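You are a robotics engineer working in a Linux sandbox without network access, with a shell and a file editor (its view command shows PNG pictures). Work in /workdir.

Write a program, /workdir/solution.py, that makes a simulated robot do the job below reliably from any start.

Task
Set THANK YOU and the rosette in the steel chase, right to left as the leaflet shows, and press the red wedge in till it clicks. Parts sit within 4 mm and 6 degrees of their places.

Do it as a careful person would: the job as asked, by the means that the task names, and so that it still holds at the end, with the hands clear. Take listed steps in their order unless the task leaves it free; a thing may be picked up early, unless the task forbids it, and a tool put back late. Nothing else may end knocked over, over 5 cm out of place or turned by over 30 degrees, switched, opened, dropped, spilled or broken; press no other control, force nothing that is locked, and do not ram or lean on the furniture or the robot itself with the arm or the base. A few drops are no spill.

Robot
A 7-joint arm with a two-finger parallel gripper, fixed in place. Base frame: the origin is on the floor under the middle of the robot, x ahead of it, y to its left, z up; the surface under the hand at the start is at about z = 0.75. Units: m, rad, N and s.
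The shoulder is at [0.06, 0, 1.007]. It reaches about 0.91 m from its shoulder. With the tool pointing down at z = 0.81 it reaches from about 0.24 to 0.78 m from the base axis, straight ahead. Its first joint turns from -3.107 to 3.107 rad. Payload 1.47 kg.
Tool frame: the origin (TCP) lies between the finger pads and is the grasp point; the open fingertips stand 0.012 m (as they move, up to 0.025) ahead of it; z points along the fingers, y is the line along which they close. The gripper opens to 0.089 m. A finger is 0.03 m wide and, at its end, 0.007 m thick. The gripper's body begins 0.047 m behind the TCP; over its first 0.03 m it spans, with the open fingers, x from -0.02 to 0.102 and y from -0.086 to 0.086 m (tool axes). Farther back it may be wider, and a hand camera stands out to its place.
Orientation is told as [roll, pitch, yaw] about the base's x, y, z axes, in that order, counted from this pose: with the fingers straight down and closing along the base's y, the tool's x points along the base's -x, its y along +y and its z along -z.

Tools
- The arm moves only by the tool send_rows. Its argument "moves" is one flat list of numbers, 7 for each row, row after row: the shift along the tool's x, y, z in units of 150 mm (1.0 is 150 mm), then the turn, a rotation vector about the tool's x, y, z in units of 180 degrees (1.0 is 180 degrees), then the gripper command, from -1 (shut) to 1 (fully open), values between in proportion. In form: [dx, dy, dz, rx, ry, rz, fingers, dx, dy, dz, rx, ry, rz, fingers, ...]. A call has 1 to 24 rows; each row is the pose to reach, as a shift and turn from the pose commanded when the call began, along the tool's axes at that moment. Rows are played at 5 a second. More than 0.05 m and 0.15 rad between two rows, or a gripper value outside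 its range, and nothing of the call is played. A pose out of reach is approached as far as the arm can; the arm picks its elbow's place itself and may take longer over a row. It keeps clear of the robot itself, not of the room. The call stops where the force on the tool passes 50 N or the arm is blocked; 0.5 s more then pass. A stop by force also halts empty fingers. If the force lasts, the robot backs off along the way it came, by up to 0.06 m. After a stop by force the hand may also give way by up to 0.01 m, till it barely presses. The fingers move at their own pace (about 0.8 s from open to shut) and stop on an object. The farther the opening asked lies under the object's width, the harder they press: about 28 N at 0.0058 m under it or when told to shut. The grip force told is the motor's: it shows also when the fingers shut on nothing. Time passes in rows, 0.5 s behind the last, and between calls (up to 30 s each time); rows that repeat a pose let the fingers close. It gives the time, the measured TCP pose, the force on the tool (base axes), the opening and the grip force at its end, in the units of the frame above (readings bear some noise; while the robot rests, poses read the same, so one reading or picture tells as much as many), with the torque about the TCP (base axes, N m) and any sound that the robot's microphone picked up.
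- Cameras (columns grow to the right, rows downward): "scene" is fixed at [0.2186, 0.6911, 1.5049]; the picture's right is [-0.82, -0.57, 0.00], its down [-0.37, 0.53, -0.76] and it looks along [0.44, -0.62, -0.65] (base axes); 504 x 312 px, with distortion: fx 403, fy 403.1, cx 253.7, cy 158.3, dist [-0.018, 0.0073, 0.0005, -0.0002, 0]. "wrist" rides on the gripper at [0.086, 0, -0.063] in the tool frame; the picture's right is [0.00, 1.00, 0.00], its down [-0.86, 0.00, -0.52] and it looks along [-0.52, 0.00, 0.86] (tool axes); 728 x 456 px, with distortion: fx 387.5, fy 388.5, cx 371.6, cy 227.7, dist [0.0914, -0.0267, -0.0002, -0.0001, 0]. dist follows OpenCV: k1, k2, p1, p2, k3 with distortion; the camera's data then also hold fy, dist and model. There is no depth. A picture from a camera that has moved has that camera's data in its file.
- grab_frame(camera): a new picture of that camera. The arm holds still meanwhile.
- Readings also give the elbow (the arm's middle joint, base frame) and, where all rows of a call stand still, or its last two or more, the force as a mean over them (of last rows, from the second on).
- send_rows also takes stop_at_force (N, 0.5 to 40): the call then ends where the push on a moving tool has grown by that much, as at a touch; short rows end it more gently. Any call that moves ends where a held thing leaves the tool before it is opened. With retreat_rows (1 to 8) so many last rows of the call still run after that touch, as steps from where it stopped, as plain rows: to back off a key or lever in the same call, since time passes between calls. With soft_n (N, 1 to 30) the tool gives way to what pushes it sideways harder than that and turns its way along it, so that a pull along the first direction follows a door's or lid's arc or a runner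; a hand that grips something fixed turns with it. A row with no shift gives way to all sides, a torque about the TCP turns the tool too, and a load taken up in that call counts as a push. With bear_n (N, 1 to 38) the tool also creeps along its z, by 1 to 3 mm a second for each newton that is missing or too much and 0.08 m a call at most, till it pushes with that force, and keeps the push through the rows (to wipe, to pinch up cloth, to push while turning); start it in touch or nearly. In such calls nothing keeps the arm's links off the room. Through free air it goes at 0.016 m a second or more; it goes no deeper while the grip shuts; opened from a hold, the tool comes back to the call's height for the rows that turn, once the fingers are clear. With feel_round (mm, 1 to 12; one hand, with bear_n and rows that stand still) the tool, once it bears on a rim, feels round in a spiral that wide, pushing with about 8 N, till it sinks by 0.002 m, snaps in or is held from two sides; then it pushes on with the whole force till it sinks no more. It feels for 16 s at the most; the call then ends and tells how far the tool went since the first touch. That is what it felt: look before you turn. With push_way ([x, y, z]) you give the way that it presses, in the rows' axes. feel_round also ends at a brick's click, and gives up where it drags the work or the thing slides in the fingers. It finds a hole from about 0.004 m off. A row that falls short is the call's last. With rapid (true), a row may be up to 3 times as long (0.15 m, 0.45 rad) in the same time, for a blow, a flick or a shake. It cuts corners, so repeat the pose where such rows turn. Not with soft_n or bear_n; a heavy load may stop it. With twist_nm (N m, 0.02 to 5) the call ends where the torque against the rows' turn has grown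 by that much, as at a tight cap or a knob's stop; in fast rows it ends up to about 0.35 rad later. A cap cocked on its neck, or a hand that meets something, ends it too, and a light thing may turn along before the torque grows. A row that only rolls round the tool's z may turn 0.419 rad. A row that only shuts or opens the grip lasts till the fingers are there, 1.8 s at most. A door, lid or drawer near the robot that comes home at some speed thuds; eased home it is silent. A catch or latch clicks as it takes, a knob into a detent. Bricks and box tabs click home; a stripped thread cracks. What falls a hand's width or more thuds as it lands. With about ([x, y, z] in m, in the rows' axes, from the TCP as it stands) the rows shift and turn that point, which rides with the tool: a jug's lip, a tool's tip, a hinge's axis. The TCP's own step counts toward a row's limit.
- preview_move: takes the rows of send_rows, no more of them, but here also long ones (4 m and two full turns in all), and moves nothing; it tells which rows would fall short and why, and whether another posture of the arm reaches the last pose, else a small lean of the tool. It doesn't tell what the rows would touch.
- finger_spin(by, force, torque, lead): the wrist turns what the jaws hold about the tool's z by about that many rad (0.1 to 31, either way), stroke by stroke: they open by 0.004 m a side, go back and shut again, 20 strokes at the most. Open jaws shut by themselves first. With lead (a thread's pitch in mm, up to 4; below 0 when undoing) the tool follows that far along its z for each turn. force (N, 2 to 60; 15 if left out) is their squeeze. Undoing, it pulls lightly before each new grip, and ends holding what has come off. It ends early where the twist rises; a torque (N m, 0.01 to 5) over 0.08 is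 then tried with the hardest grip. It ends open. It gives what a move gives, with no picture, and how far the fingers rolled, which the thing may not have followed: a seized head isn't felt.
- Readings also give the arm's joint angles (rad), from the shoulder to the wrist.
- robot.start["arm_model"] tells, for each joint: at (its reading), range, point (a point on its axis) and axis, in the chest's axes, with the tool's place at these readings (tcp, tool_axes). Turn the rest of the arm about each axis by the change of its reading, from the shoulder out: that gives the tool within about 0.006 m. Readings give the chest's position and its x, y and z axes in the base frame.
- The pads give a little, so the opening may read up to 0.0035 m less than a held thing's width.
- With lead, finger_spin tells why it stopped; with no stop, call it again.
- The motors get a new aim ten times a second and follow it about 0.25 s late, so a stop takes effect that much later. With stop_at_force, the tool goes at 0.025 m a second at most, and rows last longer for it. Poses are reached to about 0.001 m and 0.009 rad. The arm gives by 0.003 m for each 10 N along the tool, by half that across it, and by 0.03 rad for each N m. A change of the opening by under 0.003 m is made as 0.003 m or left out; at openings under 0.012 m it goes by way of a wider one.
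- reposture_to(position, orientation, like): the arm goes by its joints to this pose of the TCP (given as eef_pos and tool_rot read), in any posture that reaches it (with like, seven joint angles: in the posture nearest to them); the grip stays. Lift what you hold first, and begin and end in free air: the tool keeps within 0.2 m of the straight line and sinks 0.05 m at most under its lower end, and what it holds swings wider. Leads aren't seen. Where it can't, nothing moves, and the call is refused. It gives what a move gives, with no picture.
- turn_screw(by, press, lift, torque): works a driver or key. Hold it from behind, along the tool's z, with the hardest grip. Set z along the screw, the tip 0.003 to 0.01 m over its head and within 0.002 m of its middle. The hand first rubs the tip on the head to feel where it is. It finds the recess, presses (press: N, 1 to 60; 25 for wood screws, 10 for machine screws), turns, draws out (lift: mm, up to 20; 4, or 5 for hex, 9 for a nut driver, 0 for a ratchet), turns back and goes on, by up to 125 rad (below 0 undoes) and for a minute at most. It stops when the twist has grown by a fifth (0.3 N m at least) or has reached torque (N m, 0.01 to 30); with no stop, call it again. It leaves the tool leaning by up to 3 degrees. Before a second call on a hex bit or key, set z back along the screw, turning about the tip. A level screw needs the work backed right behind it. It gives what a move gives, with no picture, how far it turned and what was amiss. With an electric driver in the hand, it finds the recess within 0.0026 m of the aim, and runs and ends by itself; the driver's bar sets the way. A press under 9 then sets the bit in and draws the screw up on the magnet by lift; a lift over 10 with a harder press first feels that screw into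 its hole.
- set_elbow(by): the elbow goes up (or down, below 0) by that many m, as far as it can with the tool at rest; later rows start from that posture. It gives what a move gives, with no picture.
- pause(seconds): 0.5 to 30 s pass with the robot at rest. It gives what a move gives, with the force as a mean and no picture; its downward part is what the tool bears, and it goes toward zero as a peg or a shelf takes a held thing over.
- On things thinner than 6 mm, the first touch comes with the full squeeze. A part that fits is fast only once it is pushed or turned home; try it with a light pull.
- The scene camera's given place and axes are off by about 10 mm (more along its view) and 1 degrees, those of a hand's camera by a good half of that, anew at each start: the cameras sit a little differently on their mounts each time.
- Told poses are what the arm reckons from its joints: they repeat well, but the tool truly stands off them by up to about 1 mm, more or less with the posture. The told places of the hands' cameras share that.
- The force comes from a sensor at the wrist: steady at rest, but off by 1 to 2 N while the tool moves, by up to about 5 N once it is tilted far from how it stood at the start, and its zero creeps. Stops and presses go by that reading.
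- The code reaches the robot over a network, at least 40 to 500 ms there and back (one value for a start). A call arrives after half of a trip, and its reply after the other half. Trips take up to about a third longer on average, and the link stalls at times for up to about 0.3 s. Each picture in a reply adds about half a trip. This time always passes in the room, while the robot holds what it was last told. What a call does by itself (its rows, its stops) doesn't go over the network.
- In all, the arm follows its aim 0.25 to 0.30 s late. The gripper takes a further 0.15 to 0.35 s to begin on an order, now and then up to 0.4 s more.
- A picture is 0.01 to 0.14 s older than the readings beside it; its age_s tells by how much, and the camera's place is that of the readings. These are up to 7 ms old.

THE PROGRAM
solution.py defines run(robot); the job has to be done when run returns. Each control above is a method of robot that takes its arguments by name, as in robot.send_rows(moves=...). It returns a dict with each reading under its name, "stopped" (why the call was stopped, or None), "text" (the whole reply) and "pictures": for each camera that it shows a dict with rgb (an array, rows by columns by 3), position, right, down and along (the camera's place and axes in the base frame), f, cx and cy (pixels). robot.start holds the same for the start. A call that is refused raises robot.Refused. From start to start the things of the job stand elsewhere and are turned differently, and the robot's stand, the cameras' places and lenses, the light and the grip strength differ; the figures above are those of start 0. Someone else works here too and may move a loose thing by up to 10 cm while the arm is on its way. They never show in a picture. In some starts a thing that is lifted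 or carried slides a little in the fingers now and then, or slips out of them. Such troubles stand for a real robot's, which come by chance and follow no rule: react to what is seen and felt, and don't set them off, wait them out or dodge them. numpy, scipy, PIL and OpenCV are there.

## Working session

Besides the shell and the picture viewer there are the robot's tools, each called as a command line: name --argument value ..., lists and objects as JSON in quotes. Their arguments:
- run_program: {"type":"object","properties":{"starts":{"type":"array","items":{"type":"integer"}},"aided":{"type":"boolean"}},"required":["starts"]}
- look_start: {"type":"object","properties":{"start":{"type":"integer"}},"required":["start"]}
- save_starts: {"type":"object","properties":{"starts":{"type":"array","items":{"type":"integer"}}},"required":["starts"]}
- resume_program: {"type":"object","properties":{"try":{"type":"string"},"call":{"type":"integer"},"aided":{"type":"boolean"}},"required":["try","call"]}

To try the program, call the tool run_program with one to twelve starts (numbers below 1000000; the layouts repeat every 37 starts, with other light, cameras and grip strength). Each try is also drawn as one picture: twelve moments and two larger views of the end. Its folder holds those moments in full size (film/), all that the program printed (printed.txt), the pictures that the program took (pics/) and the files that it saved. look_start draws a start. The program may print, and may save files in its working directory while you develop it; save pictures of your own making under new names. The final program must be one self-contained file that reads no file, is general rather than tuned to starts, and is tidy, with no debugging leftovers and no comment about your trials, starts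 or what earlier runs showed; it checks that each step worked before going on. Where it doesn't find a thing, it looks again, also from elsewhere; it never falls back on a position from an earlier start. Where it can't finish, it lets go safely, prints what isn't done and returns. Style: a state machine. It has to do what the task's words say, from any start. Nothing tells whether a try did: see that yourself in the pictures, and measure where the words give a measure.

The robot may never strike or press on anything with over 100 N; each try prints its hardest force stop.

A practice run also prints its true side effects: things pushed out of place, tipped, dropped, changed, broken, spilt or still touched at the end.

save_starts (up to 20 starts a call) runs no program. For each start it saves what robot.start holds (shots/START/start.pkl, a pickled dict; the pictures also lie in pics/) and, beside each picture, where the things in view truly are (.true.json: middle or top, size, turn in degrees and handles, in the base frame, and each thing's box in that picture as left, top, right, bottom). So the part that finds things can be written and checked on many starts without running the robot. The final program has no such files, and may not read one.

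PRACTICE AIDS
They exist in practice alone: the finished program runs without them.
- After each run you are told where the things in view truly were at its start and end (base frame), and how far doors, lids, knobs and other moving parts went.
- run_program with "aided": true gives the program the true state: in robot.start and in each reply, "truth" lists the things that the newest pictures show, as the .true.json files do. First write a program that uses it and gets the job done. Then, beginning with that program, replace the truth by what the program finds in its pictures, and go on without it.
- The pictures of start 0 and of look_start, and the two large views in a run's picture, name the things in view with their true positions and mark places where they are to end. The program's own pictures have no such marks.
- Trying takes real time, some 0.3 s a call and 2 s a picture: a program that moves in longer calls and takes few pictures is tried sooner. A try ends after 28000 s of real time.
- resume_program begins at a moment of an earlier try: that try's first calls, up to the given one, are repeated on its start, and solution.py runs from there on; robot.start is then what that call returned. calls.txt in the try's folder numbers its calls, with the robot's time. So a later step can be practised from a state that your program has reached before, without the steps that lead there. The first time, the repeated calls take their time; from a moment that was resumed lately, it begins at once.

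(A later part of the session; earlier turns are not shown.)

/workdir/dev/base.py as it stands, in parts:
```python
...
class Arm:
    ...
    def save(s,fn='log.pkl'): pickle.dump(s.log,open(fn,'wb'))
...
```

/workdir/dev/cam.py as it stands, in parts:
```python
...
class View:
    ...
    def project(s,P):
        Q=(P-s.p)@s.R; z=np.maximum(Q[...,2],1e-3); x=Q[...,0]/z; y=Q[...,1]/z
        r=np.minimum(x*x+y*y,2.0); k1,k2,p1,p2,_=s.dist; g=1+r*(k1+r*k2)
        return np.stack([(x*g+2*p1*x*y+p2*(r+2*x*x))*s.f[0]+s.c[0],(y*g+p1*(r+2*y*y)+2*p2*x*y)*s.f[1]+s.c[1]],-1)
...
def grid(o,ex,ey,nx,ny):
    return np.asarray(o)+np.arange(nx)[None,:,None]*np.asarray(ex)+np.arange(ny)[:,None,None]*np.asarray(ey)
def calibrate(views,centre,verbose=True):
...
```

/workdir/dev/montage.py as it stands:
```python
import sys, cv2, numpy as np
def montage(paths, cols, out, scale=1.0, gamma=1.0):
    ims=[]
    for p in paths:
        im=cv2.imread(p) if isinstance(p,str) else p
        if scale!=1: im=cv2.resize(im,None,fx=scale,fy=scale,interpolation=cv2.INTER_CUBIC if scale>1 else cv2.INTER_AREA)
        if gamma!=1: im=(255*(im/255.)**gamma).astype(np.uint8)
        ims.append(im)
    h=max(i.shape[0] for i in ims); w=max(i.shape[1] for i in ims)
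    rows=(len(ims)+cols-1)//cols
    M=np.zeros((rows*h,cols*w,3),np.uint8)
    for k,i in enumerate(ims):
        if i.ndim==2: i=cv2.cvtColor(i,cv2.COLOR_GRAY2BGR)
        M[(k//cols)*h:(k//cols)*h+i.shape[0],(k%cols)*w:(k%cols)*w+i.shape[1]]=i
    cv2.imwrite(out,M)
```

```bash
cd /workdir/dev; python3 -c "
from montage import *
import pickle
def g(s): return [r['pictures']['wrist']['rgb'][...,::-1] for r in pickle.load(open(f'../runs/006_start{s}/log.pkl','rb'))]
montage(g(24)[:6],2,'m1.png',gamma=0.8)
montage([g(s)[3] for s in (0,2,11,30,35)]+[g(35)[6]],2,'m2.png',gamma=0.8)
"
```

```text
(no output)
```

View /workdir/dev/m1.png

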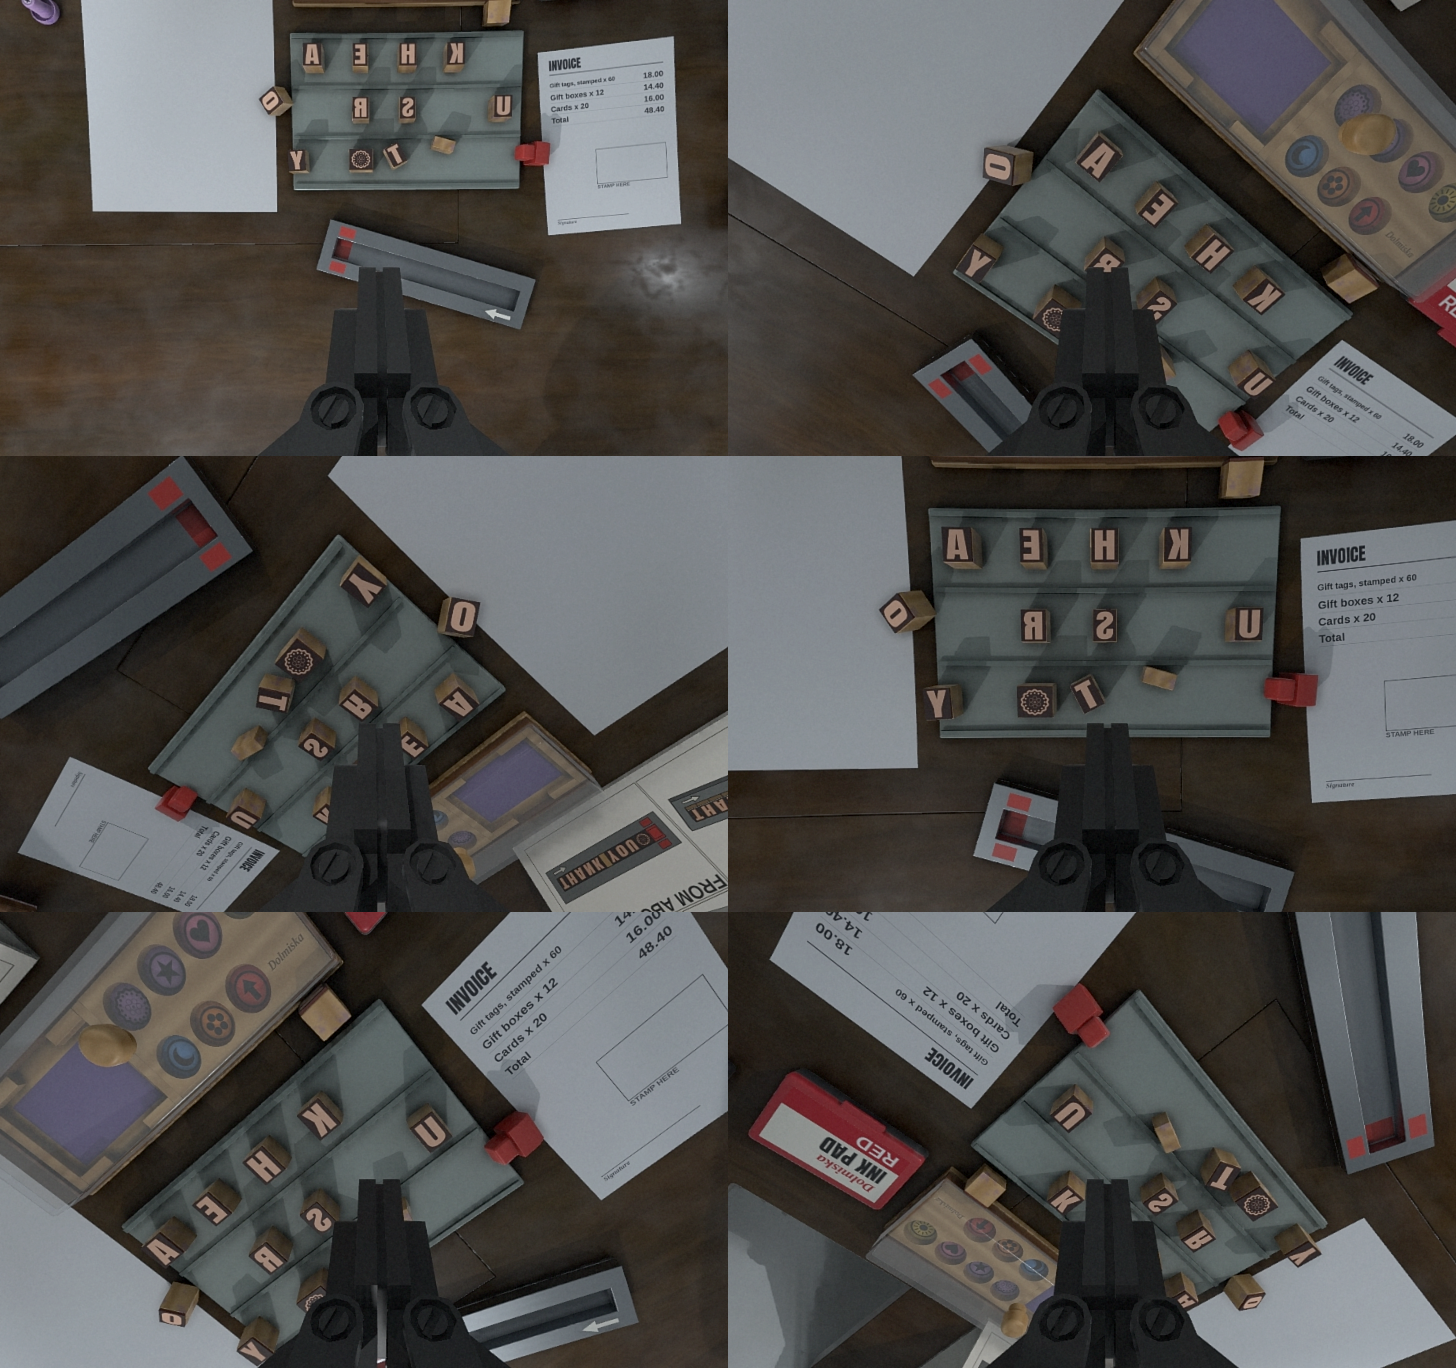

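View /workdir/dev/m2.png

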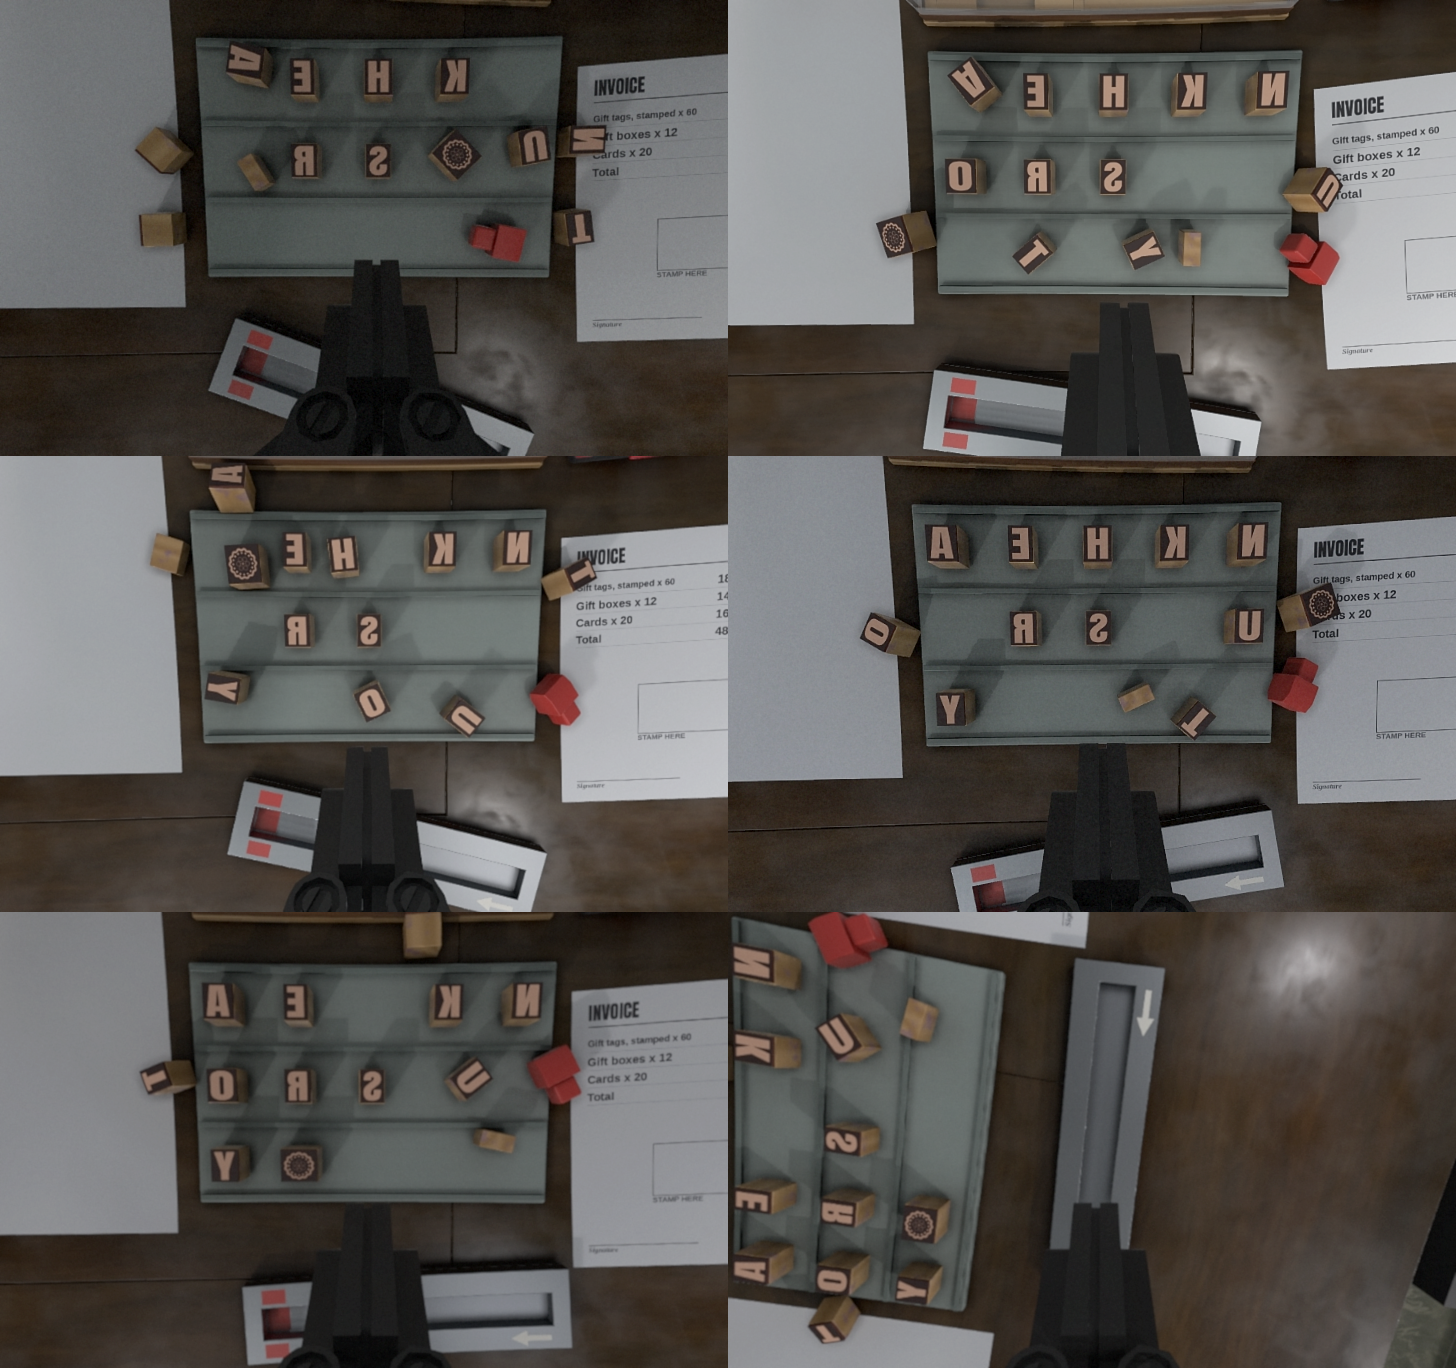

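```bash
cd /workdir/dev; cat > t3.py <<'EOF'
from cam import *
import glob
np.set_printoptions(precision=3,suppress=True,linewidth=170)
seen={}
for s in (0,2,11,24,30,35):
    L=pickle.load(open(f'../runs/006_start{s}/log.pkl','rb'))
    T={t['name']:t for r in L for t in r['truth']}
    B=np.array(T['type board']['centre'])
    for n,t in T.items():
        if 'block' in n or 'wedge' in n: continue
        seen.setdefault(n,[]).append((np.round(np.array(t['centre'])-B,3)[:2].tolist(),t.get('size'),t.get('yaw'),t.get('foot_top_z')))
    V=[View(r['pictures']['wrist']) for r in L]
    fix,_,_=calibrate(V[:6],B)
    np.save(f'fix{s}.npy',fix)
    def col(P):
        o=[]
        for v in V[:6]:
            uv=v.project(P)
            if 5<uv[0]<720 and 5<uv[1]<255: o.append(np.median(v.rgb[int(uv[1])-2:int(uv[1])+3,int(uv[0])-2:int(uv[0])+3].reshape(-1,3),0).astype(int).tolist())
        return o
    print(' paper',col(B+[0.05,0.2,-0.005])); print(' board',col(B+[0.03,0.08,0.003]))
for n,v in seen.items(): print(n,v[0],[x[0] for x in v[1:]])
EOF
python3 t3.py
```

```text
983 826 mad 0.17655710762239338 fix [ -0.62   5.14   4.29 -14.75  -3.87  -1.  ] z 0.7482479245419487
 paper [[121, 124, 127], [103, 106, 109], [100, 103, 104], [93, 96, 99]]
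 board [[54, 59, 56], [29, 32, 31], [43, 48, 45], [31, 35, 33]]
1088 866 mad 0.20468266079752614 fix [ -4.4   -3.1   13.07  -1.1  -14.41   6.13] z 0.7480754939284243
 paper [[152, 155, 158], [141, 144, 146], [141, 144, 147], [141, 145, 147]]
 board [[62, 67, 64], [43, 46, 44], [52, 57, 54], [50, 55, 52]]
1135 964 mad 0.13010017793398695 fix [  0.4   -3.44  -7.59 -11.41   6.26   4.57] z 0.7515131707810468
 paper [[130, 133, 137], [146, 149, 153], [139, 142, 147], [141, 144, 148]]
 board [[41, 42, 38], [45, 37, 35], [57, 61, 59], [51, 53, 51]]
1110 940 mad 0.13142154838073247 fix [-3.18  3.93 -6.97 -2.26  2.81  0.43] z 0.7501352367996184
 paper [[152, 160, 167], [115, 122, 128], [108, 114, 119], [110, 116, 122]]
 board [[71, 79, 77], [36, 41, 40], [50, 56, 55], [46, 53, 51]]
1125 954 mad 0.13766812326183298 fix [-1.33  1.2   5.16 -0.68  6.71  8.98] z 0.7510888585255162
 paper [[137, 142, 149], [118, 122, 127], [108, 111, 117], [119, 123, 128]]
 board [[48, 54, 52], [38, 41, 41], [51, 57, 56], [35, 40, 38]]
961 836 mad 0.13466883961483506 fix [ 1.33 -0.41  3.38  1.39 -2.53  0.07] z 0.750769156309648
 paper [[134, 135, 138], [107, 108, 111], [115, 117, 120], [110, 111, 115]]
 board [[46, 49, 47], [24, 26, 25], [35, 38, 37], [36, 39, 38]]
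steel chase ([-0.192, 0.005], [0.248, 0.061, 0.014], -111.0, [0.75, 0.764]) [[-0.192, 0.015], [-0.177, -0.014], [-0.188, -0.022], [-0.188, -0.013], [-0.175, -0.026]]
type board ([0.0, 0.0], [0.264, 0.176, 0.011], -90.0, [0.75, 0.761]) [[0.0, 0.0], [0.0, 0.0], [0.0, 0.0], [0.0, 0.0], [0.0, 0.0]]
clear hood ([0.163, 0.003], [0.254, 0.09, 0.056], -93.0, [0.756, 0.812]) [[0.155, 0.007], [0.165, 0.0], [0.165, 0.0], [0.165, 0.0]]
invoice ([-0.032, -0.227], None, None, None) [[-0.034, -0.229], [-0.032, -0.227], [-0.032, -0.234], [-0.03, -0.226], [-0.032, -0.227]]
```

```bash
cd /workdir/dev; python3 -c "import matplotlib" ; cat > t4.py <<'EOF'
from cam import *
from montage import *
np.set_printoptions(precision=2,suppress=True,linewidth=170)
rng=np.random.default_rng(0)
C={k:[] for k in ['top','side','blank','red','desk','board','paper','steel']}
for s in range(37):
    d=pickle.load(open(f'../shots/{s}/start.pkl','rb')); im=cv2.GaussianBlur(d['pictures']['wrist']['rgb'].astype(np.float32),(0,0),0.8)
    px=im[:300].reshape(-1,3); g=px.mean(1); sat=(px.max(1)-px.min(1))/(px.max(1)+1)
    pap=px[(g>np.percentile(g,90))&(sat<0.3)]; w=np.median(pap,0)
    br=px[(px[:,0]/w[0]>1.3*px[:,2]/w[2])]
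    dk=np.median(br,0)
    print(s,w.astype(int),(w/w.mean()),dk.astype(int),dk/w, 'mean',g.mean().round(),'noise',np.median(np.abs(d['pictures']['wrist']['rgb'][:300]-im[:300])).round(1)) if s%2==0 else None
out=[]
for s,k in ((0,2),(24,4),(35,1),(11,5)):
    L=pickle.load(open(f'../runs/006_start{s}/log.pkl','rb'))
    im=cv2.GaussianBlur(L[k]['pictures']['wrist']['rgb'].astype(np.float32),(0,0),0.7)
    px=im[:260].reshape(-1,3); g=px.mean(1); w=np.median(px[g>np.percentile(g,90)],0); im=im/w
    R,G,B=im.transpose(2,0,1); S=R+G+B+0.1
    out+= [np.clip(x,0,255).astype(np.uint8)[:330,100:600] for x in ((R-B)*400+20,(R-B)/S*700+30,(R-2*G+B)/S*1500+128)]
montage(out,3,'m1.png')
EOF
python3 t4.py
```

```text
0 [138 142 144] [0.98 1.   1.02] [55 41 28] [0.4  0.29 0.2 ] mean 54.0 noise 0.8
2 [154 158 161] [0.98 1.   1.02] [52 39 27] [0.34 0.25 0.17] mean 54.0 noise 0.4
4 [185 190 204] [0.96 0.98 1.06] [51 40 31] [0.28 0.21 0.16] mean 59.0 noise 0.6
6 [191 194 192] [0.99 1.01 1.  ] [64 48 31] [0.34 0.25 0.17] mean 67.0 noise 0.7
8 [163 163 160] [1.   1.01 0.99] [47 35 24] [0.29 0.22 0.15] mean 62.0 noise 1.0
10 [157 163 162] [0.98 1.01 1.01] [51 38 26] [0.32 0.24 0.16] mean 49.0 noise 1.1
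12 [62 66 69] [0.95 1.01 1.04] [56 42 30] [0.91 0.64 0.44] mean 44.0 noise 0.6
14 [157 168 181] [0.93 0.99 1.07] [48 38 29] [0.31 0.23 0.16] mean 61.0 noise 0.8
16 [171 181 185] [0.95 1.01 1.04] [53 42 30] [0.31 0.24 0.17] mean 60.0 noise 0.6
18 [184 180 180] [1.02 0.99 0.99] [56 40 27] [0.31 0.23 0.15] mean 65.0 noise 0.6
20 [154 164 175] [0.94 1.   1.06] [39 30 22] [0.25 0.19 0.13] mean 63.0 noise 1.1
22 [144 150 152] [0.97 1.01 1.02] [43 33 22] [0.3  0.22 0.15] mean 50.0 noise 0.6
24 [174 183 191] [0.95 1.   1.05] [47 38 28] [0.27 0.21 0.15] mean 60.0 noise 0.7
26 [164 173 182] [0.95 1.   1.05] [50 39 28] [0.31 0.23 0.16] mean 55.0 noise 0.6
28 [190 196 203] [0.97 1.   1.03] [55 42 29] [0.29 0.22 0.14] mean 60.0 noise 0.8
30 [179 184 192] [0.97 0.99 1.04] [57 44 32] [0.32 0.24 0.17] mean 63.0 noise 0.8
32 [199 200 202] [0.99 1.   1.01] [65 49 35] [0.33 0.25 0.17] mean 71.0 noise 0.4
34 [131 137 140] [0.96 1.01 1.03] [37 28 19] [0.28 0.21 0.14] mean 54.0 noise 0.6
36 [182 186 194] [0.97 0.99 1.04] [57 43 31] [0.31 0.23 0.16] mean 65.0 noise 1.1Traceback (most recent call last):
  File "<string>", line 1, in <module>
    import matplotlib
ModuleNotFoundError: No module named 'matplotlib'
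```

View /workdir/dev/m1.png

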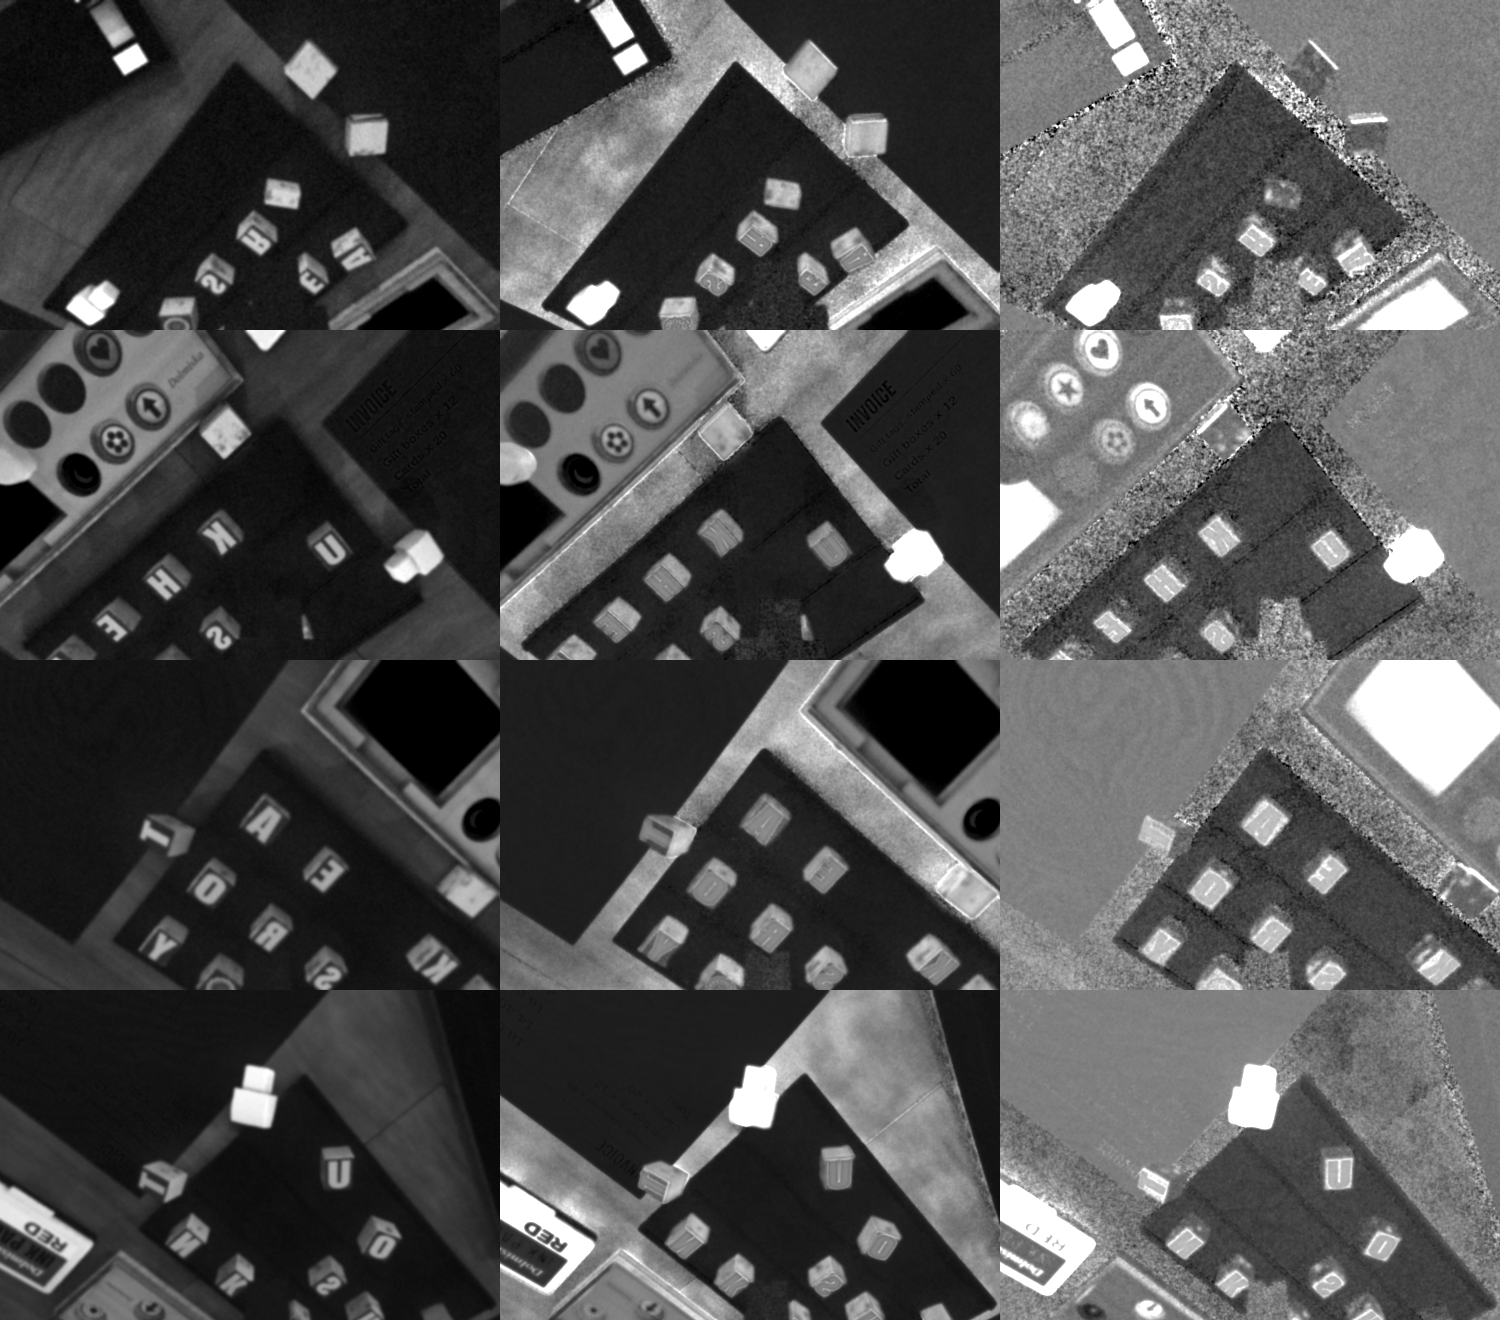

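```bash
cd /workdir/dev; cat > t5.py <<'EOF'
from cam import *
np.set_printoptions(precision=3,suppress=True,linewidth=170)
C={}
for s in (0,2,11,24,30,35):
    L=pickle.load(open(f'../runs/006_start{s}/log.pkl','rb'))
    T={t['name']:t for r in L for t in r['truth']}
    fix=np.load(f'fix{s}.npy'); V=[View(r['pictures']['wrist'],fix) for r in L]
    im=V[0].rgb.astype(np.float32); px=im[:260].reshape(-1,3); g=px.mean(1); w=np.median(px[g>np.percentile(g,90)],0); w/=w.mean()
    B=np.array(T['type board']['centre']); ch=T['steel chase']
    for v in V:
        im=cv2.GaussianBlur(v.rgb.astype(np.float32),(0,0),0.7)/w
        R,G,Bl=im.transpose(2,0,1); S=R+G+Bl+3
        warm=(R-Bl)/S; pink=(R-2*G+Bl)/S
        m=(warm>0.1)&(np.abs(pink)<0.06); D=np.median((R-Bl)[m]); DS=np.median(S[m])
        F=np.dstack([warm,pink,(R-Bl)/D,S/DS]).astype(np.float32)
        def add(k,P):
            uv=v.project(P.reshape(-1,3)); ok=(uv[:,0]>3)&(uv[:,0]<724)&(uv[:,1]>3)&(uv[:,1]<255)
            if ok.any(): C.setdefault(k,[]).append(F[uv[ok,1].round().astype(int),uv[ok,0].round().astype(int)])
        add('desk',grid(B+[-0.3,-0.25,-0.005],[0.01,0,0],[0,0.01,0],5,50)); add('desk',grid(B+[-0.2,0.17,-0.005],[0.01,0,0],[0,0.01,0],6,20))
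        add('strip',grid(B+[0.097,-0.05,-0.005],[0.002,0,0],[0,0.005,0],5,20))
        add('paper',grid(B+[-0.08,0.2,-0.005],[0.01,0,0],[0,0.01,0],20,10))
        add('board',grid(B+[-0.03,-0.12,0.003],[0.002,0,0],[0,0.005,0],3,48))
        for n,t in T.items():
            if 'tilt' not in t or t['tilt']>1: continue
            a=np.radians(t['yaw']); u=np.array([np.cos(a),np.sin(a),0]); y=np.array([-np.sin(a),np.cos(a),0]); z=np.array([0,0,1.]); c=np.array(t['centre']); h=np.array(t['size'])/2
            if n=='steel chase': add('steel',grid(c+z*0.007+y*0.018-u*0.08,u*0.005,y*0.002,32,4))
            if 'block' not in n: continue
            P=grid(c+z*h[2]-u*(h[0]-.002)-y*(h[1]-.002),u*(h[0]-.002)/4,y*(h[1]-.002)/4,9,9)
            add('blank' if 'blank' in n else 'top',P)
            for nn,hh,e,he in ((u,h[0],y,h[1]),(-u,h[0],y,h[1]),(y,h[1],u,h[0]),(-y,h[1],u,h[0])):
                d=v.p-c
                if nn@d/np.linalg.norm(d)>0.35: add('side',grid(c+nn*hh-e*(he-.004)-z*0.006,e*(he-.004)/2,z*0.003,5,4))
for k in list(C): C[k]=np.vstack(C[k])
C['glyph']=C['top'][C['top'][:,3]>3.3]; C['rubber']=C['top'][C['top'][:,3]<1.7]
for k,x in C.items():
    print(k,len(x)); print(np.percentile(x,[2,10,50,90,98],axis=0).T)
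EOF
python3 t5.py | tr -d '[]' | paste - - - - - | sed 's/  */ /g'
```

```text
desk 704	 0.027 0.047 0.164 0.22 0.244	 -0.012 -0.002 0.008 0.022 0.03 	 0.488 0.662 1.041 1.373 1.467	 0.814 0.966 1.156 2.427 3.571
strip 2410	 0.136 0.153 0.197 0.254 0.299	 -0.054 -0.033 -0.009 0.016 0.039	 0.439 0.494 0.624 0.803 2.976	 0.351 0.42 0.534 0.686 2.162
paper 3633	-0.009 -0.008 -0.004 0. 0.003	 -0.009 -0.007 -0.003 0.002 0.005	 -0.222 -0.179 -0.098 0.009 0.064	 3.456 3.664 4.048 4.884 5.251
board 3363	-0.022 -0.015 -0.008 -0. 0.131	 -0.07 -0.059 -0.05 -0.039 -0.012	 -0.206 -0.155 -0.077 -0.003 1.017	 0.796 1.204 1.802 2.392 2.659
steel 2161	-0.029 -0.021 -0.015 -0.009 -0.006	 -0.019 -0.015 -0.008 -0.002 0.003	 -0.379 -0.301 -0.219 -0.142 -0.11 	 1.7 1.788 2.912 3.637 3.879
top 16524	0.055 0.111 0.146 0.178 0.211	 0.006 0.032 0.045 0.08 0.104	 0.327 0.576 1.924 3.254 3.622	 0.743 0.882 2.219 3.713 4.412
side 2117	 0.143 0.171 0.214 0.249 0.273	 -0.04 -0.03 -0.016 0.014 0.045	 0.874 1.148 2.127 2.811 3.238	 0.777 0.989 1.752 2.34 2.693
blank 1593	 0.1 0.149 0.209 0.234 0.244	 -0.022 -0.016 -0.003 0.033 0.06 	 1.498 2.265 3.154 3.873 4.105	 2.092 2.259 2.644 3.235 3.602
glyph 3974	0.125 0.134 0.146 0.157 0.16 	 0.029 0.032 0.04 0.047 0.051	 2.425 2.643 3.141 3.598 3.773	 3.32 3.389 3.648 4.332 4.777
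rubber 6908	 0.032 0.082 0.148 0.195 0.227	 -0.014 0.029 0.064 0.094 0.115	 0.218 0.442 0.87 1.451 1.72 	 0.707 0.787 1.032 1.478 1.649
```

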